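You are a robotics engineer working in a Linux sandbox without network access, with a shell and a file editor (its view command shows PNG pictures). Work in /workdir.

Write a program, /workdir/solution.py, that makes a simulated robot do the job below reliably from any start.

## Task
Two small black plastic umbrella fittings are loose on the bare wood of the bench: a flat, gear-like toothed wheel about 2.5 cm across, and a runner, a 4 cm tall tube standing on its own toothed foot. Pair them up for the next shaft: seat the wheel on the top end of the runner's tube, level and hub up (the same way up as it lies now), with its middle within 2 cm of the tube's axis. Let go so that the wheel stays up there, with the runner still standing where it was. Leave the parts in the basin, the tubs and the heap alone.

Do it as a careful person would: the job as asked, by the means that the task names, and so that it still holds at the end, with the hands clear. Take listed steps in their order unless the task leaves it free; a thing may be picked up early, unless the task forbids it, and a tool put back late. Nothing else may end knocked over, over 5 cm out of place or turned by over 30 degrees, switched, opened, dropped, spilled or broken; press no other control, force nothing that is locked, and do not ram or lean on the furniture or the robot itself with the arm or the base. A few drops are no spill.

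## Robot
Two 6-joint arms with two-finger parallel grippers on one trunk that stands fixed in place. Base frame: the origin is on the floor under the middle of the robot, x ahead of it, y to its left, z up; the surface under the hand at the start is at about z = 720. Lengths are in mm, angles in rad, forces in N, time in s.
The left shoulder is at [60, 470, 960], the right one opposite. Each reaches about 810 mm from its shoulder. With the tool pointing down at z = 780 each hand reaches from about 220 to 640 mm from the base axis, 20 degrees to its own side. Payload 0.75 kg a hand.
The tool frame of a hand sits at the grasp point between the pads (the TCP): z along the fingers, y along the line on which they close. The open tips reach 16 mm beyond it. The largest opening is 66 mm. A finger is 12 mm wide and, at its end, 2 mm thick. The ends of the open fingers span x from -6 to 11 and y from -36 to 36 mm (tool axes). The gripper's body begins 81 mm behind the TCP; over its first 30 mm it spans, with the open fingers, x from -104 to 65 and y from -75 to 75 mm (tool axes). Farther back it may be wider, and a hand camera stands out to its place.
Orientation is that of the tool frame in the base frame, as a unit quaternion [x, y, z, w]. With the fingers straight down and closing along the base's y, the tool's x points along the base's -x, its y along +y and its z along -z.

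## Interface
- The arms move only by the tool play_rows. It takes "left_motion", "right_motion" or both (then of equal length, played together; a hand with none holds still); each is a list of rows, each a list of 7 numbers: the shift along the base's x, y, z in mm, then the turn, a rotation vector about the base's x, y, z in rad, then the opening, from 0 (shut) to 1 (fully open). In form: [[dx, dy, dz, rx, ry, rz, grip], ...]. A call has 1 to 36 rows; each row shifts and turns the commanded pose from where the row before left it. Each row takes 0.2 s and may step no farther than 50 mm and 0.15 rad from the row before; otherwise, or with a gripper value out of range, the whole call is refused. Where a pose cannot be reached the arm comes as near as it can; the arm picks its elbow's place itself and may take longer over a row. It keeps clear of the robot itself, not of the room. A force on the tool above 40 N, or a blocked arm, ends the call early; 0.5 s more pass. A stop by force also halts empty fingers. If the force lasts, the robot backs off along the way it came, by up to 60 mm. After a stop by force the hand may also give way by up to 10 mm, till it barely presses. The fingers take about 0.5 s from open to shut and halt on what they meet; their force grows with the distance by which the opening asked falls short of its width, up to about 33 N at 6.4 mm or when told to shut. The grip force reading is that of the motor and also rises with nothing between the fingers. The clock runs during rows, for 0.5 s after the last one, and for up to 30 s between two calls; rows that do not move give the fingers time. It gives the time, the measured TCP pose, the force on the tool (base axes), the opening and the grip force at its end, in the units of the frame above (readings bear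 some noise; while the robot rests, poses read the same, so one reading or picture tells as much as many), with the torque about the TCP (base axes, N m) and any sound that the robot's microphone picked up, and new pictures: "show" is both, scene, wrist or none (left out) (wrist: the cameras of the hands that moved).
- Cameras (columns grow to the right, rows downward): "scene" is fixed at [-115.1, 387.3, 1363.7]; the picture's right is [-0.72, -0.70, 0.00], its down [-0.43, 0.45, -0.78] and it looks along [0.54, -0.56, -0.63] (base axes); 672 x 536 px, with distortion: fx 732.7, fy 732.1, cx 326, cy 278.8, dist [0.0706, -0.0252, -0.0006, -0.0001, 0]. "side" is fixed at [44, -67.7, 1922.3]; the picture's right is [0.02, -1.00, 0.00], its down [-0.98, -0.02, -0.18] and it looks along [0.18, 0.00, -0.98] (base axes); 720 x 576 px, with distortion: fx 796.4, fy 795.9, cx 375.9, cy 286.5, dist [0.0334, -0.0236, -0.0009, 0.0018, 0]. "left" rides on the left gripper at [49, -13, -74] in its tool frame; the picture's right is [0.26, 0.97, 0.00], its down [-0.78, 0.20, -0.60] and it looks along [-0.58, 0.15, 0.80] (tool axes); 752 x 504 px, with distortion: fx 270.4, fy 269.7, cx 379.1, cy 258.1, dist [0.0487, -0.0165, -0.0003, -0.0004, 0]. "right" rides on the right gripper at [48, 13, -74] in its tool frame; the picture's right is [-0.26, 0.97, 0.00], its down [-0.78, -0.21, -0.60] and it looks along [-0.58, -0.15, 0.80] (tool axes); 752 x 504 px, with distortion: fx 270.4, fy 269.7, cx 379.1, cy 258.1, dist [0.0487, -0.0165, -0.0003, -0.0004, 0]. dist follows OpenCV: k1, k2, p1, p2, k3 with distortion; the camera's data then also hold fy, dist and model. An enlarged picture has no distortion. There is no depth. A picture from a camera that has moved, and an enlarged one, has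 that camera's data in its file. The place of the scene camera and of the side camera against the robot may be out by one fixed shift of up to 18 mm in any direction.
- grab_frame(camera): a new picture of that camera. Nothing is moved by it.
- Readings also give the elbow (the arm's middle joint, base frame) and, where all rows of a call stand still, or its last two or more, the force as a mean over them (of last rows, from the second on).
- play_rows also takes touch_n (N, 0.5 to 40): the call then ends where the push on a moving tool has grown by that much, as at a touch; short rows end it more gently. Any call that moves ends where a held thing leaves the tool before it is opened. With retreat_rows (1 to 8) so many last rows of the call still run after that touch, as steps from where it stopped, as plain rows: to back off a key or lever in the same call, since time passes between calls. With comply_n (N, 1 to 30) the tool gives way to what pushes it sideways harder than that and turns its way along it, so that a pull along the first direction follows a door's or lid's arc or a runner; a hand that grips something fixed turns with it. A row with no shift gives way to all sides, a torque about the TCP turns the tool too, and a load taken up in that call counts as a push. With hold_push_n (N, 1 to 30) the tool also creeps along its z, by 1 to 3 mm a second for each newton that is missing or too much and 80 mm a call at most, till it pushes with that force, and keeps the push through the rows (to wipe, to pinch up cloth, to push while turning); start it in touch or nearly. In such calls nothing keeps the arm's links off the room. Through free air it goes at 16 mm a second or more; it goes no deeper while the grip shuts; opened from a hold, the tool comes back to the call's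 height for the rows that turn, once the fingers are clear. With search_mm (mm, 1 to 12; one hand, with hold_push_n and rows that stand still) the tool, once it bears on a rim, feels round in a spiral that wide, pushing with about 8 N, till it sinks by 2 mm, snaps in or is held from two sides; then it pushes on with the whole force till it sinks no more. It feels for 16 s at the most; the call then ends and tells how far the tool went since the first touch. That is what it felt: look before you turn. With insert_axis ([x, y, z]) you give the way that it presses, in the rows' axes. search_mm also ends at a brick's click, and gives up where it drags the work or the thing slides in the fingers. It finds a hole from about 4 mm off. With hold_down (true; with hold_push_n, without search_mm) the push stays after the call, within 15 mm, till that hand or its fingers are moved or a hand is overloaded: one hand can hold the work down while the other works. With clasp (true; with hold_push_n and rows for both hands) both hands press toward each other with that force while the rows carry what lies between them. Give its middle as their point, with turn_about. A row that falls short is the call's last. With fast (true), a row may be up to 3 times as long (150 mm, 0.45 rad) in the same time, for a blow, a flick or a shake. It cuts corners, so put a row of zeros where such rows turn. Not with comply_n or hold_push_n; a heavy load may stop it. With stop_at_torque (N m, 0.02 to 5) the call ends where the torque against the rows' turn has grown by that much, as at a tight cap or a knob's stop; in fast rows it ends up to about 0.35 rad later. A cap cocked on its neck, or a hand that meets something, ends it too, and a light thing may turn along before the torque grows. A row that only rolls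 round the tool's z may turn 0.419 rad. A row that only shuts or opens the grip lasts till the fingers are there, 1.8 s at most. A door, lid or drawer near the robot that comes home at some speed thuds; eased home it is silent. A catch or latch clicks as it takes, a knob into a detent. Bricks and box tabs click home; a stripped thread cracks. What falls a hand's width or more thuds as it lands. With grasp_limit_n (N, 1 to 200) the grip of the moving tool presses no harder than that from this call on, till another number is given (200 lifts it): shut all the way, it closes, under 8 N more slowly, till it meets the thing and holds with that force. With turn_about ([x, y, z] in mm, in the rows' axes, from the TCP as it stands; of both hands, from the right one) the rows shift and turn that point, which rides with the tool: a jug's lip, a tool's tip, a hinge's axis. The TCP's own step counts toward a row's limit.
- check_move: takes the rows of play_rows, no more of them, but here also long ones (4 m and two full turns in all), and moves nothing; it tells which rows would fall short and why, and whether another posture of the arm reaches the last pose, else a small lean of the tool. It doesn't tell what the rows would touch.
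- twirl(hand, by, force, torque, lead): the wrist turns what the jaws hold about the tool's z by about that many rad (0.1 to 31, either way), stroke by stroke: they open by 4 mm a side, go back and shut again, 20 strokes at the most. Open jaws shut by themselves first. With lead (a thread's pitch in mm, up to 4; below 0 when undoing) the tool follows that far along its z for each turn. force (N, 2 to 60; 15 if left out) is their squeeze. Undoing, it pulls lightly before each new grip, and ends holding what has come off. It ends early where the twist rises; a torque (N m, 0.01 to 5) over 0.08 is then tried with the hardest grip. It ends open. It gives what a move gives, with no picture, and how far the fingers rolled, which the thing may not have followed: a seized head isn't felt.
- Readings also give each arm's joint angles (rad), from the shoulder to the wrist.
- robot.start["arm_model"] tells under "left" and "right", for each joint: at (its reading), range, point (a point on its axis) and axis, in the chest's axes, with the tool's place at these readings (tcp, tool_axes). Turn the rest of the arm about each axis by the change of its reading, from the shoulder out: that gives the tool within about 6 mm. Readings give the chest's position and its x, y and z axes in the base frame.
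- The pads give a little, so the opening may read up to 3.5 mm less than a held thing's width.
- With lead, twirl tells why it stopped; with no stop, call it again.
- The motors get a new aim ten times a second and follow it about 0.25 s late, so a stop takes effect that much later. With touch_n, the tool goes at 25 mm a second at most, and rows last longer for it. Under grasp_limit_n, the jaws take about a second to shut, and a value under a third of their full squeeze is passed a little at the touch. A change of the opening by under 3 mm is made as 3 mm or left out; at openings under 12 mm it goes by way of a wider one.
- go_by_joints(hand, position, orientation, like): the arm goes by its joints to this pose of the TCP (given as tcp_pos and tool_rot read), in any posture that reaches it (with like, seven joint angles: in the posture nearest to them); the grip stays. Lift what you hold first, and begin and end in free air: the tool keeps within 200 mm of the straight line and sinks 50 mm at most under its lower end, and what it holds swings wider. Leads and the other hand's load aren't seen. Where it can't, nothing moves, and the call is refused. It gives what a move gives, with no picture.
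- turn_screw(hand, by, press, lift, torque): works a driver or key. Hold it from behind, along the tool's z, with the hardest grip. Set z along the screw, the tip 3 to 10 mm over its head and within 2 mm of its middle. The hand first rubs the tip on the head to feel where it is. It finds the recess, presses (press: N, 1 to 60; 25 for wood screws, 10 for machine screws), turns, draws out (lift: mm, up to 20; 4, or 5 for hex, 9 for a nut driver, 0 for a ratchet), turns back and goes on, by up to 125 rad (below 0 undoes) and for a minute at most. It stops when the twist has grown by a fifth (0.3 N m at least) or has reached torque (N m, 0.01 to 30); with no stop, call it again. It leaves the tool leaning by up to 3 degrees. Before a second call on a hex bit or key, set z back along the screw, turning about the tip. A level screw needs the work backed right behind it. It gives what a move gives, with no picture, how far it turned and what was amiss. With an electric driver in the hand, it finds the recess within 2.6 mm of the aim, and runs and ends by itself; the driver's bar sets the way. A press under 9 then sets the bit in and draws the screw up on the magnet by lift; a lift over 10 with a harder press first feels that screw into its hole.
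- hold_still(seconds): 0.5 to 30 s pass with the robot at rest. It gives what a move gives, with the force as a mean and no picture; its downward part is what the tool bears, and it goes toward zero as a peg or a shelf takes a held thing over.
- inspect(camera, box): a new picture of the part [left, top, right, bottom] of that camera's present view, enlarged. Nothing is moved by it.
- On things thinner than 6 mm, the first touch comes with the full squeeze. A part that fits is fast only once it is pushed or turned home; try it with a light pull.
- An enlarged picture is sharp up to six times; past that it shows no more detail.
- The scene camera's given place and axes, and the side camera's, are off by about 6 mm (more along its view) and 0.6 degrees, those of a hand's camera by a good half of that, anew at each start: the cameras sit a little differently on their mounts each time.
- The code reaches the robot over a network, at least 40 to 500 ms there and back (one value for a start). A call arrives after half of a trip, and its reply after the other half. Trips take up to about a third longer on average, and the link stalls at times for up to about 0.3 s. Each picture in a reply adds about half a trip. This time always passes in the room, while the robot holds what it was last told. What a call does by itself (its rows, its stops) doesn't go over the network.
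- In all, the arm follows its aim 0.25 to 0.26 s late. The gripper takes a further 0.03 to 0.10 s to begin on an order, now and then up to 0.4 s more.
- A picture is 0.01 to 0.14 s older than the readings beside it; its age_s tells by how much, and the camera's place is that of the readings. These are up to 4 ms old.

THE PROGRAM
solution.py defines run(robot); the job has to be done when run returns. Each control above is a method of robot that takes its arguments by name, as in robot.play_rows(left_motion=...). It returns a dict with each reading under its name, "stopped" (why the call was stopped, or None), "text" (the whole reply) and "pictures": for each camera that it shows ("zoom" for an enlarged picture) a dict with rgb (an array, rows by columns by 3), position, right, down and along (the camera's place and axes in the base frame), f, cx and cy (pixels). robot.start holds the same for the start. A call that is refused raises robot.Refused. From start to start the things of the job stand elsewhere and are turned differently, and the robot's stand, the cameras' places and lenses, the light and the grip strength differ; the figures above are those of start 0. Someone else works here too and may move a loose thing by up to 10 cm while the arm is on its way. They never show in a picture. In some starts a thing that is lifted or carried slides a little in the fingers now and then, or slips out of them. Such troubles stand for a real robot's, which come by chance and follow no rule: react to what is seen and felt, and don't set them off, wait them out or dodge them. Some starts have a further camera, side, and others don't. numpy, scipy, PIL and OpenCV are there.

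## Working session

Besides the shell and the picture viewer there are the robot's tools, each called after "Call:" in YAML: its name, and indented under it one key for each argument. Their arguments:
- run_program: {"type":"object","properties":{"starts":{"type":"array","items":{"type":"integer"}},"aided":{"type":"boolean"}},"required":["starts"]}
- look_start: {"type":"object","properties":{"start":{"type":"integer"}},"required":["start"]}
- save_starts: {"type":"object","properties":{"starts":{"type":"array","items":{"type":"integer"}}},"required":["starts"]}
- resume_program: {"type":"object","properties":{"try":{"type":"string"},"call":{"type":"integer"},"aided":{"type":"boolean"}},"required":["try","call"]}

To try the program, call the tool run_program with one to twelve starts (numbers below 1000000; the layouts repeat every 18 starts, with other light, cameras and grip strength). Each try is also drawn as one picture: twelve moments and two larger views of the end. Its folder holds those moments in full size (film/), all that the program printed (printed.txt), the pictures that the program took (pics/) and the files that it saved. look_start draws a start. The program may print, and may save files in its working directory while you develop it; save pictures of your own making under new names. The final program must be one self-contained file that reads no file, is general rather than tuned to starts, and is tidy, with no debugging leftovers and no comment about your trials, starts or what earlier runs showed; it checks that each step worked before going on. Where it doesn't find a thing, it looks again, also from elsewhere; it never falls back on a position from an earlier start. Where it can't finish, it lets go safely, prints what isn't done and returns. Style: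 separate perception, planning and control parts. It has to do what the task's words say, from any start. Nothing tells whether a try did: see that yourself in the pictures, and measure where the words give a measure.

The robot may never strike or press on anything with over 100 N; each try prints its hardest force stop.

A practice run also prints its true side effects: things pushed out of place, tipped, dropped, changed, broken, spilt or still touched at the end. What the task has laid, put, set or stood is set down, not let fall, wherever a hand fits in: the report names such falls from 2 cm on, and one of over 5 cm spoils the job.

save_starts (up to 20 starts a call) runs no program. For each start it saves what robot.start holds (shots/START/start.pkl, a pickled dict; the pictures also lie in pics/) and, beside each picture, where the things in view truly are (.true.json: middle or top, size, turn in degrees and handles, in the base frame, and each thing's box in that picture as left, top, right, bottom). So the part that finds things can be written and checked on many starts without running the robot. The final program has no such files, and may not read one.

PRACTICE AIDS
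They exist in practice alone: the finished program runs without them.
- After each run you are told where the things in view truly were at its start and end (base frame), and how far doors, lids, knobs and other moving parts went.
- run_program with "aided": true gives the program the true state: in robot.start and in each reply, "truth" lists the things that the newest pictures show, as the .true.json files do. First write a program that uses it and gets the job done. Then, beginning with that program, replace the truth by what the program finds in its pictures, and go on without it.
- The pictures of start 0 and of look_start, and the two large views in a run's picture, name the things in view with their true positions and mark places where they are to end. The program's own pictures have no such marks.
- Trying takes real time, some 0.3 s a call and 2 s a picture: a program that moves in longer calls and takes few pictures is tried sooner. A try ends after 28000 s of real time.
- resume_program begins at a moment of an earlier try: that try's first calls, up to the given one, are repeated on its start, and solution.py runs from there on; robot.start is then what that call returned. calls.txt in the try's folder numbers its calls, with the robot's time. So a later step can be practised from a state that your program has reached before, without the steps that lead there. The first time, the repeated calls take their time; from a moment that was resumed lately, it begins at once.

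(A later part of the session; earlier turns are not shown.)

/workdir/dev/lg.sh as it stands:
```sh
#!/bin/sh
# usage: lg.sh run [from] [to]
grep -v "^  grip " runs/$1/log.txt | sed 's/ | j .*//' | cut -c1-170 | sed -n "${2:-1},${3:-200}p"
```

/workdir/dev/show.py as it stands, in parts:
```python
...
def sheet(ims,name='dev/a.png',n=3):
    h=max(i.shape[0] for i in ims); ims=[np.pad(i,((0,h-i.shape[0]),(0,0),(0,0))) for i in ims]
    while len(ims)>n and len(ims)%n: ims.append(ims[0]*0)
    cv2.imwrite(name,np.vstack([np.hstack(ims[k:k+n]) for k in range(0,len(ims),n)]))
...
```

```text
truly, parts that move: handle of the blue end nippers turns from 0 (shut) to 15 (open) degrees: 15 at the start, 15 to 15 on the way, 15 at the end; stretcher turns from 0 (shut) to 165 (open) degrees: 0 at the start, 0 to 0 on the way, 0 at the end; stretcher turns from 0 (shut) to 165 (open) degrees: 0 at the start, 0 to 0 on the way, 0 at the end; stretcher turns from 0 (shut) to 165 (open) degrees: 0 at the start, 0 to 0 on the way, 0 at the end; stretcher turns from 0 (shut) to 165 (open) degrees: 0 at the start, 0 to 0 on the way, 0 at the end; stretcher turns from 0 (shut) to 165 (open) degrees: 0 at the start, 0 to 0 on the way, 0 at the end; stretcher turns from 0 (shut) to 165 (open) degrees: 0 at the start, 0 to 0 on the way, 0 at the end; stretcher turns from 0 (shut) to 165 (open) degrees: 0 at the start, 0 to 0 on the way, 0 at the end
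plan right tilt 24 cost 0.5 swivel 15 [430.3  11.3 720. ] [ 388.2 -165.2  720. ] clutter 0
 seated? True [ 2.4 -0.1 -0.1] 0.5 deg q 0.57 0.51
 seated? True [-0.1  1.2 -4.5] 0.4 deg q 0.57 0.51
The wheel is seated on the runner.
calls 46 time 59.3

start 42: the program ran to its end; ended at 49 s after 44 calls; force stops 0; side effects: none; picture: runs/013_start42/film.png
truly, at the start (base frame, mm): fallen notch middle [456.0, 98.0, 726.0], turned -104.0 degrees; upright runner in the heap middle [472.0, 37.0, 742.0], turned 146.0 degrees; umbrella rib middle [575.0, 133.0, 721.0], turned -90.0 degrees; stretcher middle [578.0, -11.0, 721.0], turned to 0.0 degrees (shut 0.0, open 165.0); stretcher middle [596.0, -15.0, 721.0], turned to 0.0 degrees (shut 0.0, open 165.0); umbrella rib middle [593.0, 129.0, 721.0], turned -90.0 degrees; stretcher middle [612.0, -19.0, 721.0], turned to 0.0 degrees (shut 0.0, open 165.0); umbrella rib middle [609.0, 125.0, 721.0], turned -90.0 degrees; stretcher middle [630.0, -11.0, 721.0], turned to 0.0 degrees (shut 0.0, open 165.0); umbrella rib middle [627.0, 133.0, 721.0], turned -90.0 degrees; stretcher middle [646.0, -15.0, 721.0], turned to 0.0 degrees (shut 0.0, open 165.0); umbrella rib middle [643.0, 129.0, 721.0], turned -90.0 degrees; stretcher middle [664.0, -19.0, 721.0], turned to 0.0 degrees (shut 0.0, open 165.0); umbrella rib middle [661.0, 125.0, 721.0], turned -90.0 degrees; stretcher middle [680.0, -11.0, 721.0], turned to 0.0 degrees (shut 0.0, open 165.0); umbrella rib middle [677.0, 133.0, 721.0], turned -90.0 degrees
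truly, at the end (base frame, mm): fallen notch middle [472.0, 36.0, 770.0], turned -77.0 degrees; upright runner in the heap middle [472.0, 37.0, 742.0], turned 146.0 degrees; handle of the blue end nippers middle [604.0, -443.0, 725.0], turned to 15.0 degrees (shut 0.0, open 15.0); blue end nippers middle [622.0, -450.0, 725.0], turned -118.0 degrees; umbrella rib middle [575.0, 133.0, 721.0], turned -90.0 degrees; umbrella rib middle [593.0, 129.0, 721.0], turned -90.0 degrees; umbrella rib middle [609.0, 125.0, 721.0], turned -90.0 degrees; umbrella rib middle [627.0, 133.0, 721.0], turned -90.0 degrees; green tub middle [770.0, -390.0, 753.0], turned -90.0 degrees
truly, parts that move: stretcher turns from 0 (shut) to 165 (open) degrees: 0 at the start, 0 to 0 on the way, 0 at the end; stretcher turns from 0 (shut) to 165 (open) degrees: 0 at the start, 0 to 0 on the way, 0 at the end; stretcher turns from 0 (shut) to 165 (open) degrees: 0 at the start, 0 to 0 on the way, 0 at the end; stretcher turns from 0 (shut) to 165 (open) degrees: 0 at the start, 0 to 0 on the way, 0 at the end; stretcher turns from 0 (shut) to 165 (open) degrees: 0 at the start, 0 to 0 on the way, 0 at the end; stretcher turns from 0 (shut) to 165 (open) degrees: 0 at the start, 0 to 0 on the way, 0 at the end; stretcher turns from 0 (shut) to 165 (open) degrees: 0 at the start, 0 to 0 on the way, 0 at the end; stretcher turns from 0 (shut) to 165 (open) degrees: 0 at the start, 0 to 0 on the way, 0 at the end
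plan left tilt 18 cost 0.2 swivel -30 [453.9  99.3 720. ] [470.4  38.1 720. ] clutter 0
 seated? True [-0.2 -0.6 -0.2] 0.3 deg q 0.52 0.47
 seated? True [-0.2 -0.6  1.7] 0.4 deg q 0.55 0.48
The wheel is seated on the runner.
calls 44 time 48.9

start 43: the program ran to its end; ended at 58 s after 44 calls; force stops 0; side effects: none; picture: runs/013_start43/film.png
truly, at the start (base frame, mm): fallen notch middle [338.0, 82.0, 726.0], turned -60.0 degrees; upright runner in the heap middle [411.0, -251.0, 742.0], turned -64.0 degrees; umbrella rib middle [475.0, 34.0, 721.0], turned -90.0 degrees; umbrella rib middle [493.0, 30.0, 721.0], turned -90.0 degrees; umbrella rib middle [509.0, 26.0, 721.0], turned -90.0 degrees; umbrella rib middle [527.0, 34.0, 721.0], turned -90.0 degrees; stretcher middle [478.0, -111.0, 721.0], turned to 0.0 degrees (shut 0.0, open 165.0); stretcher middle [496.0, -115.0, 721.0], turned to 0.0 degrees (shut 0.0, open 165.0); stretcher middle [512.0, -119.0, 721.0], turned to 0.0 degrees (shut 0.0, open 165.0); umbrella rib middle [543.0, 30.0, 721.0], turned -90.0 degrees; stretcher middle [530.0, -111.0, 721.0], turned to 0.0 degrees (shut 0.0, open 165.0); umbrella rib middle [561.0, 26.0, 721.0], turned -90.0 degrees; stretcher middle [546.0, -115.0, 721.0], turned to 0.0 degrees (shut 0.0, open 165.0); stretcher middle [564.0, -119.0, 721.0], turned to 0.0 degrees (shut 0.0, open 165.0); umbrella rib middle [577.0, 34.0, 721.0], turned -90.0 degrees; stretcher middle [580.0, -111.0, 721.0], turned to 0.0 degrees (shut 0.0, open 165.0)
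truly, at the end (base frame, mm): fallen notch middle [409.0, -253.0, 770.0], turned -152.0 degrees; upright runner in the heap middle [411.0, -251.0, 742.0], turned -64.0 degrees; spare end of the tie wire of the set middle [239.0, 350.0, 721.0], turned to -0.0 degrees (shut -130.0, open 130.0); handle of the blue end nippers middle [504.0, -543.0, 725.0], turned to 15.0 degrees (shut 0.0, open 15.0); spare end of the tie wire of the set middle [223.0, 349.0, 721.0], turned to -0.0 degrees (shut -130.0, open 130.0); blue end nippers middle [522.0, -550.0, 725.0], turned -118.0 degrees; threaded umbrella rib middle [287.0, 622.0, 722.0], turned 95.0 degrees; threaded umbrella rib middle [282.0, 622.0, 722.0], turned 95.0 degrees; threaded umbrella rib middle [277.0, 621.0, 722.0], turned 95.0 degrees; threaded umbrella rib middle [272.0, 621.0, 722.0], turned 95.0 degrees; threaded umbrella rib middle [267.0, 620.0, 722.0], turned 95.0 degrees; threaded umbrella rib middle [263.0, 620.0, 722.0], turned 95.0 degrees; threaded umbrella rib middle [258.0, 619.0, 722.0], turned 95.0 degrees; threaded umbrella rib middle [253.0, 619.0, 722.0], turned 95.0 degrees; umbrella handle middle [637.0, 291.0, 732.0], turned -177.0 degrees; green tub middle [670.0, -490.0, 753.0], turned -90.0 degrees
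truly, parts that move: stretcher turns from 0 (shut) to 165 (open) degrees: 0 at the start, 0 to 0 on the way, 0 at the end; stretcher turns from 0 (shut) to 165 (open) degrees: 0 at the start, 0 to 0 on the way, 0 at the end; stretcher turns from 0 (shut) to 165 (open) degrees: 0 at the start, 0 to 0 on the way, 0 at the end; stretcher turns from 0 (shut) to 165 (open) degrees: 0 at the start, 0 to 0 on the way, 0 at the end; stretcher turns from 0 (shut) to 165 (open) degrees: 0 at the start, 0 to 0 on the way, 0 at the end; stretcher turns from 0 (shut) to 165 (open) degrees: 0 at the start, 0 to 0 on the way, 0 at the end; stretcher turns from 0 (shut) to 165 (open) degrees: 0 at the start, 0 to 0 on the way, 0 at the end; handle of the blue end nippers turns from 0 (shut) to 15 (open) degrees: 15 at the start, 15 to 15 on the way, 15 at the end
plan right tilt 24 cost 0.7 swivel 0 [328.4  86.1 720. ] [ 399.2 -254.   720. ] clutter 0
 seated? True [-2.   1.   0.1] 0.3 deg q 0.54 0.49
 seated? True [-3.8  0.6 -1.9] 0.7 deg q 0.55 0.48
The wheel is seated on the runner.
calls 44 time 57.2

start 44: the program ran to its end; ended at 70 s after 57 calls; force stops 0; side effects: none; picture: runs/013_start44/film.png
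truly, at the start (base frame, mm): fallen notch middle [404.0, 48.0, 726.0], turned -80.0 degrees; upright runner in the heap middle [351.0, -42.0, 742.0], turned 74.0 degrees; spare end of the tie wire of the set middle [306.0, 352.0, 721.0], turned -175.0 degrees; spare end of the tie wire of the set middle [289.0, 350.0, 721.0], turned to -0.0 degrees (shut -130.0, open 130.0); stretcher middle [528.0, -111.0, 721.0], turned to 0.0 degrees (shut 0.0, open 165.0); spare end of the tie wire of the set middle [273.0, 349.0, 721.0], turned to -0.0 degrees (shut -130.0, open 130.0); stretcher middle [546.0, -115.0, 721.0], turned to 0.0 degrees (shut 0.0, open 165.0); stretcher middle [562.0, -119.0, 721.0], turned to 0.0 degrees (shut 0.0, open 165.0); stretcher middle [580.0, -111.0, 721.0], turned to 0.0 degrees (shut 0.0, open 165.0); umbrella rib middle [525.0, 33.0, 721.0], turned -90.0 degrees; stretcher middle [596.0, -115.0, 721.0], turned to 0.0 degrees (shut 0.0, open 165.0); umbrella rib middle [543.0, 29.0, 721.0], turned -90.0 degrees; stretcher middle [614.0, -119.0, 721.0], turned to 0.0 degrees (shut 0.0, open 165.0); umbrella rib middle [559.0, 25.0, 721.0], turned -90.0 degrees; stretcher middle [630.0, -111.0, 721.0], turned to 0.0 degrees (shut 0.0, open 165.0); umbrella rib middle [577.0, 33.0, 721.0], turned -90.0 degrees
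truly, at the end (base frame, mm): fallen notch middle [350.0, -43.0, 770.0], turned -101.0 degrees; upright runner in the heap middle [351.0, -42.0, 742.0], turned 74.0 degrees; handle of the blue end nippers middle [554.0, -543.0, 725.0], turned to 15.0 degrees (shut 0.0, open 15.0); threaded umbrella rib middle [337.0, 622.0, 722.0], turned 95.0 degrees; threaded umbrella rib middle [332.0, 621.0, 722.0], turned 95.0 degrees; threaded umbrella rib middle [327.0, 621.0, 722.0], turned 95.0 degrees; threaded umbrella rib middle [323.0, 621.0, 722.0], turned 95.0 degrees; threaded umbrella rib middle [318.0, 620.0, 722.0], turned 95.0 degrees; threaded umbrella rib middle [313.0, 620.0, 722.0], turned 95.0 degrees; threaded umbrella rib middle [308.0, 619.0, 722.0], turned 95.0 degrees; threaded umbrella rib middle [303.0, 619.0, 722.0], turned 95.0 degrees; blue end nippers middle [572.0, -550.0, 725.0], turned -118.0 degrees; green tub middle [720.0, -490.0, 753.0], turned -90.0 degrees; umbrella handle middle [687.0, 290.0, 732.0], turned -177.0 degrees; stretcher middle [528.0, -111.0, 721.0], turned to 0.0 degrees (shut 0.0, open 165.0); stretcher middle [546.0, -115.0, 721.0], turned to 0.0 degrees (shut 0.0, open 165.0)
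truly, parts that move: spare end of the tie wire of the set turns from -130 (shut) to 130 (open) degrees: -0 at the start, -0 to -0 on the way, -0 at the end; stretcher turns from 0 (shut) to 165 (open) degrees: 0 at the start, 0 to 0 on the way, 0 at the end; spare end of the tie wire of the set turns from -130 (shut) to 130 (open) degrees: -0 at the start, -0 to -0 on the way, -0 at the end; stretcher turns from 0 (shut) to 165 (open) degrees: 0 at the start, 0 to 0 on the way, 0 at the end; stretcher turns from 0 (shut) to 165 (open) degrees: 0 at the start, 0 to 0 on the way, 0 at the end; stretcher turns from 0 (shut) to 165 (open) degrees: 0 at the start, 0 to 0 on the way, 0 at the end; stretcher turns from 0 (shut) to 165 (open) degrees: 0 at the start, 0 to 0 on the way, 0 at the end; stretcher turns from 0 (shut) to 165 (open) degrees: 0 at the start, 0 to 0 on the way, 0 at the end
plan left tilt 18 cost 0.1 swivel 30 [404.9  46.4 720. ] [349.2 -43.9 720. ] clutter 0
Trying again: the wheel isn't where it was.
plan right tilt 24 cost 0.9 swivel 0 [478.  -7. 720.] [346.2 -53.9 722.1] clutter 0
 seated? True [-0.9 -0.3  0.1] 0.6 deg q 0.54 0.49
 seated? True [-1.2  3.  -1.4] 0.2 deg q 0.54 0.48
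The wheel is seated on the runner.
calls 57 time 69.3

start 45: the program ran to its end; ended at 103 s after 83 calls; force stops 0; side effects: none; picture: runs/013_start45/film.png
truly, at the start (base frame, mm): fallen notch middle [526.0, 190.0, 726.0], turned -74.0 degrees; upright runner in the heap middle [553.0, -185.0, 742.0], turned 164.0 degrees; umbrella rib middle [575.0, 83.0, 721.0], turned -90.0 degrees; umbrella rib middle [593.0, 79.0, 721.0], turned -90.0 degrees; spare end of the tie wire of the set middle [356.0, 402.0, 721.0], turned -175.0 degrees; spare end of the tie wire of the set middle [339.0, 400.0, 721.0], turned to -0.0 degrees (shut -130.0, open 130.0); umbrella rib middle [609.0, 75.0, 721.0], turned -90.0 degrees; spare end of the tie wire of the set middle [323.0, 399.0, 721.0], turned to -0.0 degrees (shut -130.0, open 130.0); umbrella rib middle [627.0, 83.0, 721.0], turned -90.0 degrees; umbrella rib middle [643.0, 79.0, 721.0], turned -90.0 degrees; umbrella rib middle [661.0, 75.0, 721.0], turned -90.0 degrees; umbrella rib middle [677.0, 83.0, 721.0], turned -90.0 degrees; umbrella rib middle [695.0, 79.0, 721.0], turned -90.0 degrees; stretcher middle [578.0, -61.0, 721.0], turned to 0.0 degrees (shut 0.0, open 165.0); umbrella handle middle [737.0, 340.0, 732.0], turned -177.0 degrees; stretcher middle [596.0, -65.0, 721.0], turned to 0.0 degrees (shut 0.0, open 165.0)
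truly, at the end (base frame, mm): fallen notch middle [552.0, -185.0, 770.0], turned -123.0 degrees; upright runner in the heap middle [553.0, -185.0, 742.0], turned 164.0 degrees; long tie wire middle [576.0, -327.0, 720.0], turned to 0.0 degrees (shut -130.0, open 130.0); long tie wire middle [576.0, -323.0, 720.0], turned to -0.0 degrees (shut -130.0, open 130.0); long tie wire middle [576.0, -317.0, 720.0], turned -89.0 degrees; long tie wire middle [576.0, -311.0, 720.0], turned to 0.0 degrees (shut -130.0, open 130.0); long tie wire middle [576.0, -307.0, 720.0], turned to -0.0 degrees (shut -130.0, open 130.0); handle of the blue end nippers middle [604.0, -493.0, 725.0], turned to 15.0 degrees (shut 0.0, open 15.0); long tie wire middle [576.0, -301.0, 720.0], turned to 0.0 degrees (shut -130.0, open 130.0); long tie wire middle [576.0, -295.0, 720.0], turned to 0.0 degrees (shut -130.0, open 130.0); long tie wire middle [576.0, -291.0, 720.0], turned to -0.0 degrees (shut -130.0, open 130.0); long tie wire middle [576.0, -285.0, 720.0], turned to 0.0 degrees (shut -130.0, open 130.0); long tie wire middle [576.0, -279.0, 720.0], turned to 0.0 degrees (shut -130.0, open 130.0); long tie wire middle [576.0, -275.0, 720.0], turned to -0.0 degrees (shut -130.0, open 130.0); long tie wire middle [596.0, -295.0, 720.0], turned to 0.0 degrees (shut -130.0, open 130.0); spare end of the long tie wire middle [575.0, -264.0, 720.0], turned 91.0 degrees
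truly, parts that move: spare end of the tie wire of the set turns from -130 (shut) to 130 (open) degrees: -0 at the start, -0 to -0 on the way, -0 at the end; spare end of the tie wire of the set turns from -130 (shut) to 130 (open) degrees: -0 at the start, -0 to -0 on the way, -0 at the end; stretcher turns from 0 (shut) to 165 (open) degrees: 0 at the start, 0 to 0 on the way, 0 at the end; stretcher turns from 0 (shut) to 165 (open) degrees: 0 at the start, 0 to 0 on the way, 0 at the end; stretcher turns from 0 (shut) to 165 (open) degrees: 0 at the start, 0 to 0 on the way, 0 at the end; spare end of the long tie wire turns from -130 (shut) to 130 (open) degrees: -0 at the start, -0 to -0 on the way, -0 at the end; spare end of the long tie wire turns from -130 (shut) to 130 (open) degrees: 0 at the start, 0 to 0 on the way, 0 at the end; stretcher turns from 0 (shut) to 165 (open) degrees: 0 at the start, 0 to 0 on the way, 0 at the end
plan left tilt 18 cost 0.2 swivel -30 [520.7 198.7 720. ] [ 546.3 -176.5  720. ] clutter 0
plan right tilt 18 cost 0.0 swivel 0 [379.8  13.2 725.2] [ 546.3 -176.5  720. ] clutter 0
 seated? True [-0.8  0.1 -0.1] 0.3 deg q 0.50 0.47
 seated? True [-3.5 -1.2 -1.2] 0.9 deg q 0.56 0.45
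The wheel is seated on the runner.
calls 83 time 102.9

start 46: the program ran to its end; ended at 49 s after 40 calls; force stops 0; side effects: none; picture: runs/013_start46/film.png
truly, at the start (base frame, mm): fallen notch middle [338.0, 159.0, 726.0], turned -178.0 degrees; upright runner in the heap middle [336.0, -41.0, 742.0], turned -137.0 degrees; stretcher middle [528.0, -61.0, 721.0], turned to 0.0 degrees (shut 0.0, open 165.0); stretcher middle [546.0, -65.0, 721.0], turned to 0.0 degrees (shut 0.0, open 165.0); stretcher middle [562.0, -69.0, 721.0], turned to 0.0 degrees (shut 0.0, open 165.0); stretcher middle [580.0, -61.0, 721.0], turned to 0.0 degrees (shut 0.0, open 165.0); stretcher middle [596.0, -65.0, 721.0], turned to 0.0 degrees (shut 0.0, open 165.0); stretcher middle [614.0, -69.0, 721.0], turned to 0.0 degrees (shut 0.0, open 165.0); stretcher middle [630.0, -61.0, 721.0], turned to 0.0 degrees (shut 0.0, open 165.0); umbrella rib middle [525.0, 84.0, 721.0], turned -90.0 degrees; spare end of the tie wire of the set middle [306.0, 402.0, 721.0], turned -175.0 degrees; umbrella rib middle [543.0, 80.0, 721.0], turned -90.0 degrees; spare end of the tie wire of the set middle [289.0, 400.0, 721.0], turned to -0.0 degrees (shut -130.0, open 130.0); umbrella rib middle [559.0, 76.0, 721.0], turned -90.0 degrees; stretcher middle [648.0, -65.0, 721.0], turned to 0.0 degrees (shut 0.0, open 165.0); umbrella rib middle [577.0, 84.0, 721.0], turned -90.0 degrees
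truly, at the end (base frame, mm): fallen notch middle [335.0, -40.0, 770.0], turned -145.0 degrees; upright runner in the heap middle [336.0, -41.0, 742.0], turned -137.0 degrees; spare end of the tie wire of the set middle [306.0, 402.0, 721.0], turned -175.0 degrees; spare end of the tie wire of the set middle [289.0, 400.0, 721.0], turned to -0.0 degrees (shut -130.0, open 130.0); handle of the blue end nippers middle [554.0, -493.0, 725.0], turned to 15.0 degrees (shut 0.0, open 15.0); blue end nippers middle [572.0, -500.0, 725.0], turned -118.0 degrees; threaded umbrella rib middle [337.0, 672.0, 722.0], turned 95.0 degrees; threaded umbrella rib middle [332.0, 672.0, 722.0], turned 95.0 degrees; threaded umbrella rib middle [327.0, 671.0, 722.0], turned 95.0 degrees; threaded umbrella rib middle [322.0, 671.0, 722.0], turned 95.0 degrees; threaded umbrella rib middle [317.0, 670.0, 722.0], turned 95.0 degrees; threaded umbrella rib middle [313.0, 670.0, 722.0], turned 95.0 degrees; threaded umbrella rib middle [308.0, 669.0, 722.0], turned 95.0 degrees; threaded umbrella rib middle [303.0, 669.0, 722.0], turned 95.0 degrees; umbrella handle middle [687.0, 341.0, 732.0], turned -177.0 degrees; green tub middle [720.0, -440.0, 753.0], turned -90.0 degrees
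truly, parts that move: stretcher turns from 0 (shut) to 165 (open) degrees: 0 at the start, 0 to 0 on the way, 0 at the end; stretcher turns from 0 (shut) to 165 (open) degrees: 0 at the start, 0 to 0 on the way, 0 at the end; stretcher turns from 0 (shut) to 165 (open) degrees: 0 at the start, 0 to 0 on the way, 0 at the end; stretcher turns from 0 (shut) to 165 (open) degrees: 0 at the start, 0 to 0 on the way, 0 at the end; stretcher turns from 0 (shut) to 165 (open) degrees: 0 at the start, 0 to 0 on the way, 0 at the end; stretcher turns from 0 (shut) to 165 (open) degrees: 0 at the start, 0 to 0 on the way, 0 at the end; stretcher turns from 0 (shut) to 165 (open) degrees: 0 at the start, 0 to 0 on the way, 0 at the end; spare end of the tie wire of the set turns from -130 (shut) to 130 (open) degrees: -0 at the start, -0 to -0 on the way, -0 at the end
plan left tilt 18 cost 0.9 swivel -60 [340.7 160.7 720. ] [338.4 -37.3 720. ] clutter 0
 seated? True [-0.5  1.2  0.1] 0.4 deg q 0.53 0.48
 seated? True [ 0.7  2.6 -1.2] 0.5 deg q 0.53 0.45
The wheel is seated on the runner.
calls 40 time 48.4

start 47: the program ran to its end; ended at 56 s after 43 calls; force stops 0; side effects: none; picture: runs/013_start47/film.png
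truly, at the start (base frame, mm): fallen notch middle [340.0, 178.0, 726.0], turned -34.0 degrees; upright runner in the heap middle [283.0, -29.0, 742.0], turned 43.0 degrees; umbrella rib middle [525.0, 134.0, 721.0], turned -90.0 degrees; umbrella rib middle [543.0, 130.0, 721.0], turned -90.0 degrees; umbrella rib middle [559.0, 126.0, 721.0], turned -90.0 degrees; umbrella rib middle [577.0, 134.0, 721.0], turned -90.0 degrees; umbrella rib middle [593.0, 130.0, 721.0], turned -90.0 degrees; spare end of the tie wire of the set middle [402.0, 460.0, 721.0], turned 5.0 degrees; umbrella rib middle [611.0, 126.0, 721.0], turned -90.0 degrees; spare end of the tie wire of the set middle [306.0, 452.0, 721.0], turned -175.0 degrees; umbrella rib middle [627.0, 134.0, 721.0], turned -90.0 degrees; spare end of the tie wire of the set middle [289.0, 450.0, 721.0], turned to -0.0 degrees (shut -130.0, open 130.0); spare end of the tie wire of the set middle [273.0, 449.0, 721.0], turned to -0.0 degrees (shut -130.0, open 130.0); umbrella rib middle [645.0, 130.0, 721.0], turned -90.0 degrees; stretcher middle [528.0, -11.0, 721.0], turned to 0.0 degrees (shut 0.0, open 165.0); stretcher middle [546.0, -15.0, 721.0], turned to 0.0 degrees (shut 0.0, open 165.0)
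truly, at the end (base frame, mm): fallen notch middle [282.0, -29.0, 770.0], turned -10.0 degrees; upright runner in the heap middle [283.0, -29.0, 742.0], turned 43.0 degrees; spare end of the tie wire of the set middle [402.0, 460.0, 721.0], turned 5.0 degrees; spare end of the tie wire of the set middle [306.0, 452.0, 721.0], turned -175.0 degrees; spare end of the tie wire of the set middle [289.0, 450.0, 721.0], turned to -0.0 degrees (shut -130.0, open 130.0); spare end of the tie wire of the set middle [273.0, 449.0, 721.0], turned to -0.0 degrees (shut -130.0, open 130.0); handle of the blue end nippers middle [554.0, -443.0, 725.0], turned to 15.0 degrees (shut 0.0, open 15.0); blue end nippers middle [572.0, -450.0, 725.0], turned -118.0 degrees; umbrella handle middle [687.0, 391.0, 732.0], turned -177.0 degrees; threaded umbrella rib middle [337.0, 722.0, 722.0], turned 95.0 degrees; threaded umbrella rib middle [332.0, 722.0, 722.0], turned 95.0 degrees; threaded umbrella rib middle [327.0, 721.0, 722.0], turned 95.0 degrees; threaded umbrella rib middle [322.0, 721.0, 722.0], turned 95.0 degrees; threaded umbrella rib middle [317.0, 720.0, 722.0], turned 95.0 degrees; threaded umbrella rib middle [313.0, 720.0, 722.0], turned 95.0 degrees; threaded umbrella rib middle [308.0, 719.0, 722.0], turned 95.0 degrees
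truly, parts that move: spare end of the tie wire of the set turns from -130 (shut) to 130 (open) degrees: -0 at the start, -0 to -0 on the way, -0 at the end; spare end of the tie wire of the set turns from -130 (shut) to 130 (open) degrees: -0 at the start, -0 to -0 on the way, -0 at the end; stretcher turns from 0 (shut) to 165 (open) degrees: 0 at the start, 0 to 0 on the way, 0 at the end; stretcher turns from 0 (shut) to 165 (open) degrees: 0 at the start, 0 to 0 on the way, 0 at the end; stretcher turns from 0 (shut) to 165 (open) degrees: 0 at the start, 0 to 0 on the way, 0 at the end; handle of the blue end nippers turns from 0 (shut) to 15 (open) degrees: 15 at the start, 15 to 15 on the way, 15 at the end; stretcher turns from 0 (shut) to 165 (open) degrees: 0 at the start, 0 to 0 on the way, 0 at the end; stretcher turns from 0 (shut) to 165 (open) degrees: 0 at the start, 0 to 0 on the way, 0 at the end
plan left tilt 18 cost 0.8 swivel -60 [353.5 167.3 720. ] [295.5 -46.5 720. ] clutter 0
 seated? True [-0.2  0.8 -0.4] 0.5 deg q 0.57 0.49
 seated? False [2.3 3.  3. ] 0.0 deg q 0.52 0.29
 seated? True [-0.3 -1.4 -8.4] 0.6 deg q 0.55 0.48
The wheel is seated on the runner.
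calls 43 time 55.0
```

```bash
cd /workdir; dev/lg.sh 013_start39 1 70; cat runs/013_start39/calls.txt | head -40; ls runs/013_start39/pics | grep png | tr '\n' ' '
```

```text
 sweep left to [380. 420. 940.] n 10 miss [ 0.1 -0.2 16.4] [ 0.5  1.9 -0.2]
 sweep right to [ 380. -420.  940.] n 15 miss [-1.8  1.7 15.8] [-0.5  1.8 -0.2]
  [0] find_ runner q 0.55 at [489.6  -7.9 697. ] d [-10.7  -0.4 -23. ] lean 0.4 px/mm 4.1 0.2s
  [1] fit_e wheel q 0.44 at [470.2 -10.2 650.9] d [-19.4  -2.3 -46.1] lean 0.5 px/mm 3.9 0.1s
  [2] find_ wheel q 0.54 at [327.8 139.8 696.9] d [-14.3   2.3 -23.1] lean 0.2 px/mm 3.7 0.2s
  [3] fit_e runner q 0.29 at [357.7 134.7 747.9] d [29.9 -5.1 51.1] lean 0.5 px/mm 3.9 0.1s
plan left tilt 30 cost 0.6 swivel -61 [341.  137.6 720. ] [499.   -6.8 720. ] clutter 0
 sweep left to [350.2 162.5 809. ] n 24 miss [-3.1  3.3 20.3] [0.6 0.6 0.4]
 calib True [ 2.5  1.6 -3. ] [-0.1  0.1 -0.2]
 grip call 11 t 21.6 [(36.0, 0.1), (66.0, 0.1)]
  [4] fit_e wheel q 0.11 at [336.5 114.9 687.5] d [ -4.5 -22.7 -32.5] lean 1.5 px/mm 8.1 0.1s
  [5] find_ wheel q 0.57 at [342.4 145.4 714.5] d [ 1.4  7.9 -5.5] lean 1.0 px/mm 10.1 0.2s
  [6] fit_e runner q 0.24 at [343.6 150.5 721. ] d [1.1 5.1 6.6] lean 0.9 px/mm 10.6 0.1s
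 move [  0.2  -3.3 -42.9] [-0.  -1.5 -0.1] -> miss [ 0.5 -1.2  1.1] [-0.4 -0.3 -0.2]
  [7] fit_e wheel q 0.55 at [341.1 144.4 716.3] d [ 0.4 -0.1  1.6] lean 0.4 px/mm 10.2 0.1s
 move [ -4.6 -12.2 -30.8] [0.3 0.7 0.2] -> miss [-0.2  1.  -0.3] [ 0.1 -0.  -0.3]
  [8] fit_e wheel q 0.52 at [342.1 144.6 716.8] d [0.6 0.1 0.6] lean 0.1 px/mm 10.6 0.1s
 move [  0.7  -0.9 -14.9] [-0.  -0.   0.3] -> miss [ 0.8 -1.2 -0.7] [0.2 0.1 0.3]
  [9] fit_e wheel q 0.49 at [342.1 144.6 717.1] d [-0.  -0.   0.2] lean 0.1 px/mm 10.8 0.1s
 move [-0.8  1.2 -5.2] [-0.3 -0.2 -0.3] -> miss [ 1.  -1.2  1.2] [-0.1 -0.2  0.1]
  [10] fit_e wheel q 0.49 at [341.7 144.8 717.1] d [-0.4  0.1  0. ] lean 0.1 px/mm 10.9 0.1s
 grip call 21 t 35.5 [(23.1, 19.0), (66.0, 0.0)]
  [11] track wheel q 0.49 at [343.6 144.  717.3] d [ 2.  -1.1  0.4] lean 0.2 px/mm 10.9 0.1s
 move [ 0.   0.  68.1] [ 0. -0.  0.] -> miss [ 1.4 -1.5  3.2] [-0.1 -0.1 -0.1]
STOPPED 24 stopped in row 12 (left hand): the held thing left the tool; the commanded pose is now the measured one
Trying again: the left arm was stopped: stopped in row 12 (left hand): the held thing left the tool; the commanded pose is now the measured one.
 grip call 25 t 44.1 [(0.0, 1.5), (66.0, 0.1)]
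 grip call 26 t 45.5 [(36.0, 0.1), (66.0, 0.2)]
  [12] find_ runner q 0.53 at [491.4  -7.5 700.2] d [ -3.1   2.9 -19.8] lean 0.4 px/mm 4.1 0.3s
  [13] fit_e wheel q 0.41 at [470.2 -10.  649.6] d [-21.1  -2.5 -50.5] lean 0.5 px/mm 3.9 0.1s
  [14] find_ wheel q 0.26 at [487.1  -8.9 718.7] d [ 0.4 -1.7 -1.3] lean 3.0 px/mm 6.1 0.2s
  [15] find_ wheel q 0.25 at [547.2 -44.8 669.3] d [ 26.8 -29.8 -50.7] lean 1.6 px/mm 4.8 0.2s
  [16] find_ wheel q 0.19 at [565.   -5.  905.6] d [ 81.3  12.1 185.6] lean 0.2 px/mm 5.1 0.2s
  [17] find_ wheel q 0.13 at [475.6  86.7 813.1] d [-49.5 -16.   93.1] lean 0.1 px/mm 5.9 0.2s
  [18] find_ wheel q 0.31 at [509.9  -2.6 691.5] d [ 13.1   0.2 -28.5] lean 0.5 px/mm 5.1 0.2s
 sweep left to [380. 420. 940.] n 20 miss [ 1.2 -2.5 16.3] [ 0.2  1.3 -0.2]
  [19] find_ wheel q 0.21 at [532.3 -11.  832.5] d [ 48.7   7.6 112.5] lean 0.1 px/mm 4.6 0.2s
  [20] find_ wheel q 0.32 at [531.2  12.  679.6] d [ 21.7   2.9 -40.4] lean 0.1 px/mm 5.0 0.2s
 sweep left to [320. 230. 870.] n 11 miss [-2.7  4.5 21.6] [0.8 0.8 0.4]
  [21] find_ wheel q 0.26 at [510.1 -23.3 691.6] d [ 18.3 -25.5 -28.4] lean 2.4 px/mm 3.8 0.2s
  [22] find_ wheel q 0.27 at [561.4 -88.4 685.2] d [ 34.2 -43.7 -34.8] lean 6.1 px/mm 3.4 0.2s
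  [23] find_ wheel q 0.21 at [531.4 -11.1 830.4] d [ 47.8   7.5 110.4] lean 0.1 px/mm 4.6 0.2s
  [24] find_ wheel q 0.25 at [532.8  12.1 673.1] d [ 23.3   3.  -46.9] lean 0.1 px/mm 5.0 0.2s
 sweep left to [440. 150. 870.] n 9 miss [-4.1  2.9 18.3] [ 0.9  0.7 -0.4]
  [25] find_ wheel q 0.21 at [528.5 -11.5 823.6] d [ 44.9   7.1 103.6] lean 0.1 px/mm 4.6 0.2s
  [26] find_ wheel q 0.16 at [400.5 176.3 811.3] d [ 54.3 -13.9  91.3] lean 0.1 px/mm 4.2 0.2s
  [27] find_ wheel q 0.31 at [531.  12. 680.] d [ 21.5   2.9 -40. ] lean 0.1 px/mm 5.0 0.2s
  [28] find_ wheel q 0.12 at [441.4 217.5 877.4] d [-82.2 -62.1 157.4] lean 0.1 px/mm 6.3 0.2s
 sweep left to [330.  40. 870.] n 9 miss [ 0.9  3.3 17.9] [1.1 0.4 0.2]
  [29] find_ wheel q 0.20 at [525.7 -11.7 816.9] d [42.   5.5 96.9] lean 0.2 px/mm 4.6 0.2s
 sweep left to [380. 420. 940.] n 18 miss [ 1.3 -3.7 16.1] [ 0.4  1.8 -0.2]
 sweep right to [ 320. -230.  870.] n 11 miss [-3.2 -4.  18.3] [-1.1  1.  -0.7]
  [30] find_ wheel q 0.25 at [480.3 -38.5 727.5] d [-7.  -6.9  7.5] lean 3.2 px/mm 4.5 0.2s
  [31] find_ wheel q 0.15 at [ 584.8 -472.6  725.5] d [-8.4  7.7  5.5] lean 0.4 px/mm 5.5 0.2s
  [32] find_ wheel q 0.21 at [526.8 -11.7 819.7] d [43.3  6.3 99.7] lean 0.1 px/mm 4.6 0.2s
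  [33] find_ wheel q 0.32 at [531.5  12.1 679.1] d [ 22.    3.  -40.9] lean 0.1 px/mm 5.0 0.2s
 sweep right to [ 440. -150.  870.] n 9 miss [-5.8 -0.2 15.9] [-1.2  1.2 -0.1]
  [34] find_ wheel q 0.20 at [559.4  -7.5 893.4] d [ 75.8  11.1 173.4] lean 0.2 px/mm 5.0 0.2s
  [35] find_ wheel q 0.12 at [ 400.8 -219.3  787.3] d [38.8 20.7 67.3] lean 0.2 px/mm 4.2 0.2s
  [36] find_ wheel q 0.32 at [530.8  12.  680.4] d [ 21.3   2.9 -39.6] lean 0.2 px/mm 5.0 0.2s
  [37] find_ wheel q 0.11 at [ 427.1 -184.5  897.5] d [-91.9  46.5 177.5] lean 0.1 px/mm 7.1 0.2s
  [38] find_ wheel q 0.32 at [530.7  12.  680.8] d [ 33.9  14.8 -39.2] lean 0.1 px/mm 5.0 0.2s
 sweep right to [330. -40. 870.] n 9 miss [-3.4 -4.  15.2] [-1.7  0.7 -0.6]
  [39] find_ wheel q 0.25 at [553.4   2.3 670.2] d [ 49.   13.2 -49.8] lean 2.5 px/mm 4.2 0.2s
  [40] find_ wheel q 0.21 at [523.2 -12.1 811.6] d [39.5  5.1 91.6] lean 0.1 px/mm 4.5 0.2s
  [41] find_ wheel q 0.12 at [312.6 -76.2 890.5] d [-56.1  13.2 170.5] lean 0.1 px/mm 7.2 0.2s
  [42] find_ wheel q 0.11 at [306.4 -19.1 822.7] d [-29.2  -0.8 102.7] lean 0.1 px/mm 6.5 0.2s
 sweep right to [ 380. -420.  940.] n 18 miss [-0.6  0.2 11.8] [-0.5  2.1 -0.1]
Not done: the wheel isn't seated on the runner, as the wheel wasn't found.
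calls 91 time 126.4
1 1.0 s go_by_joints
2 4.2 s play_rows
3 5.5 s go_by_joints
4 9.6 s play_rows
5 10.0 s grab_frame
6 10.8 s inspect
7 11.7 s grab_frame
8 12.4 s inspect
9 18.9 s play_rows
10 19.3 s inspect
11 21.6 s play_rows
12 22.0 s inspect
13 25.1 s play_rows
14 25.5 s inspect
15 28.2 s play_rows
16 28.6 s inspect
17 30.7 s play_rows
18 31.2 s inspect
19 33.2 s play_rows
20 33.6 s inspect
21 35.5 s play_rows
22 35.9 s inspect
23 39.4 s play_rows
24 43.0 s play_rows
25 44.1 s play_rows
26 45.5 s play_rows
27 46.0 s grab_frame
28 47.1 s grab_frame
29 47.8 s inspect
30 48.8 s grab_frame
31 50.0 s inspect
32 50.9 s inspect
33 51.7 s grab_frame
34 52.4 s inspect
35 53.3 s grab_frame
36 54.0 s inspect
37 54.9 s inspect
38 56.5 s go_by_joints
39 61.6 s play_rows
40 62.1 s grab_frame
000_left.png 000_right.png 000_scene.png 000_side.png 006_scene.png 007_zoom.png 008_scene.png 009_zoom.png 012_zoom.png 014_zoom.png 017_zoom.png 019_zoom.png 022_zoom.png 024_zoom.png 026_zoom.png 033_left.png 034_scene.png 035_zoom.png 036_left.png 037_zoom.png 038_zoom.png 039_scene.png 040_zoom.png 041_side.png 042_zoom.png 043_zoom.png 047_scene.png 048_zoom.png 049_side.png 050_zoom.png 053_left.png 054_zoom.png 055_zoom.png 056_scene.png 057_zoom.png 058_side.png 059_zoom.png 062_left.png 063_scene.png 064_zoom.png 065_zoom.png 066_side.png 067_zoom.png 068_zoom.png 071_left.png 072_scene.png 073_zoom.png 074_side.png 078_right.png 079_zoom.png 080_zoom.png 082_scene.png 083_zoom.png 084_side.png 085_zoom.png 088_right.png 089_scene.png 090_zoom.png 091_zoom.png 092_side.png 093_zoom.png 094_zoom.png 095_zoom.png 098_right.png 099_zoom.png 100_scene.png 101_zoom.png 102_side.png 103_zoom.png 104_zoom.png 
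```

View /workdir/runs/013_start39/film.png

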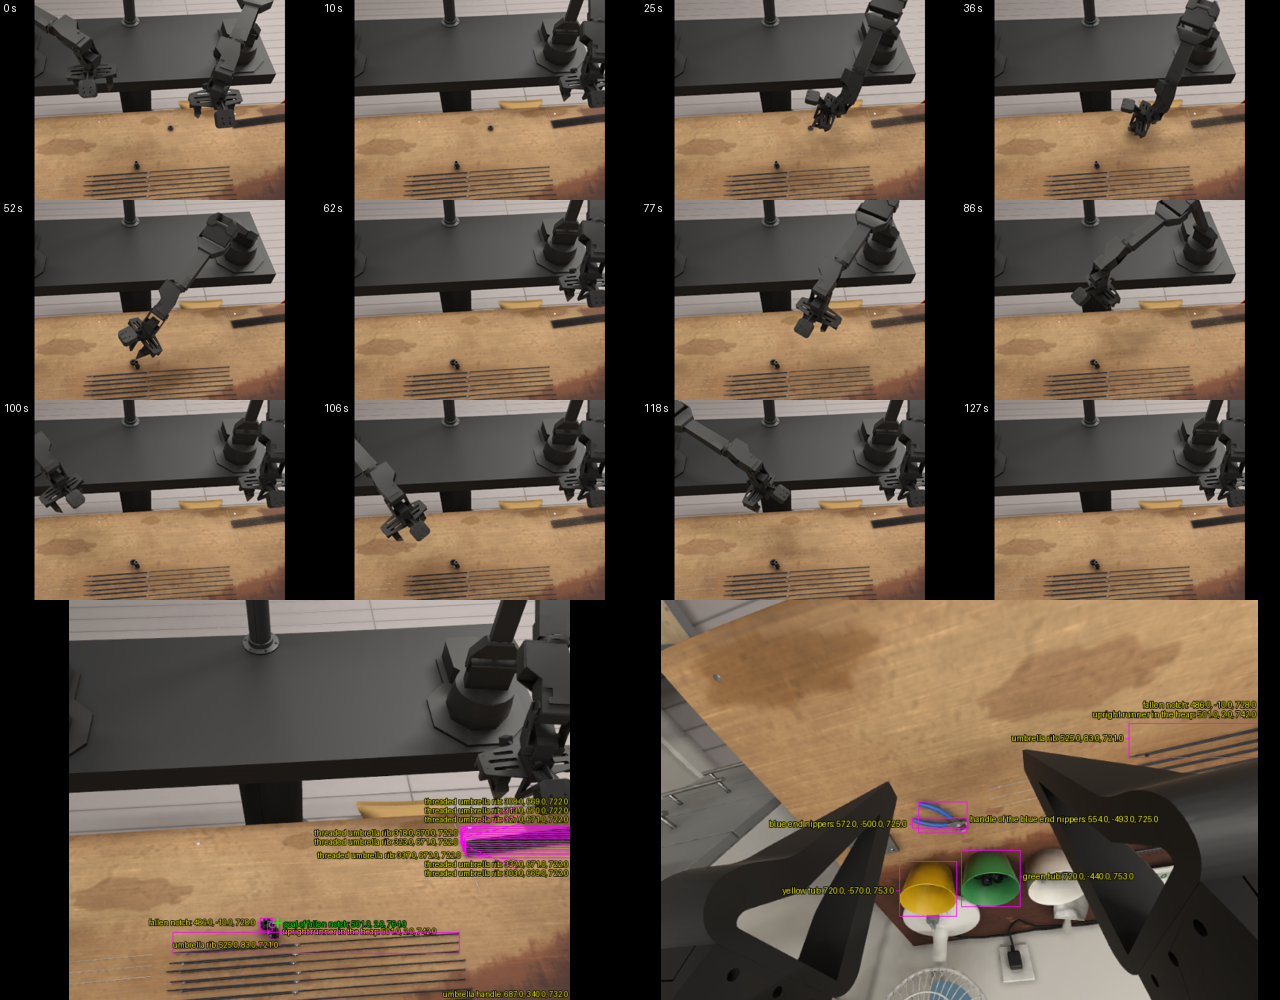

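```bash
cd /workdir; python3 - <<'EOF'
import cv2,numpy as np
exec(open('dev/show.py').read().split("if __name__")[0])
ims=[cv2.imread(f'runs/013_start39/pics/{n}.png') for n in ['026_zoom','036_left','037_zoom','048_zoom','050_zoom','079_zoom']]
sheet([cv2.resize(i,(640,int(640*i.shape[0]/i.shape[1]))) for i in ims])
EOF
```

```text
(no output)
```

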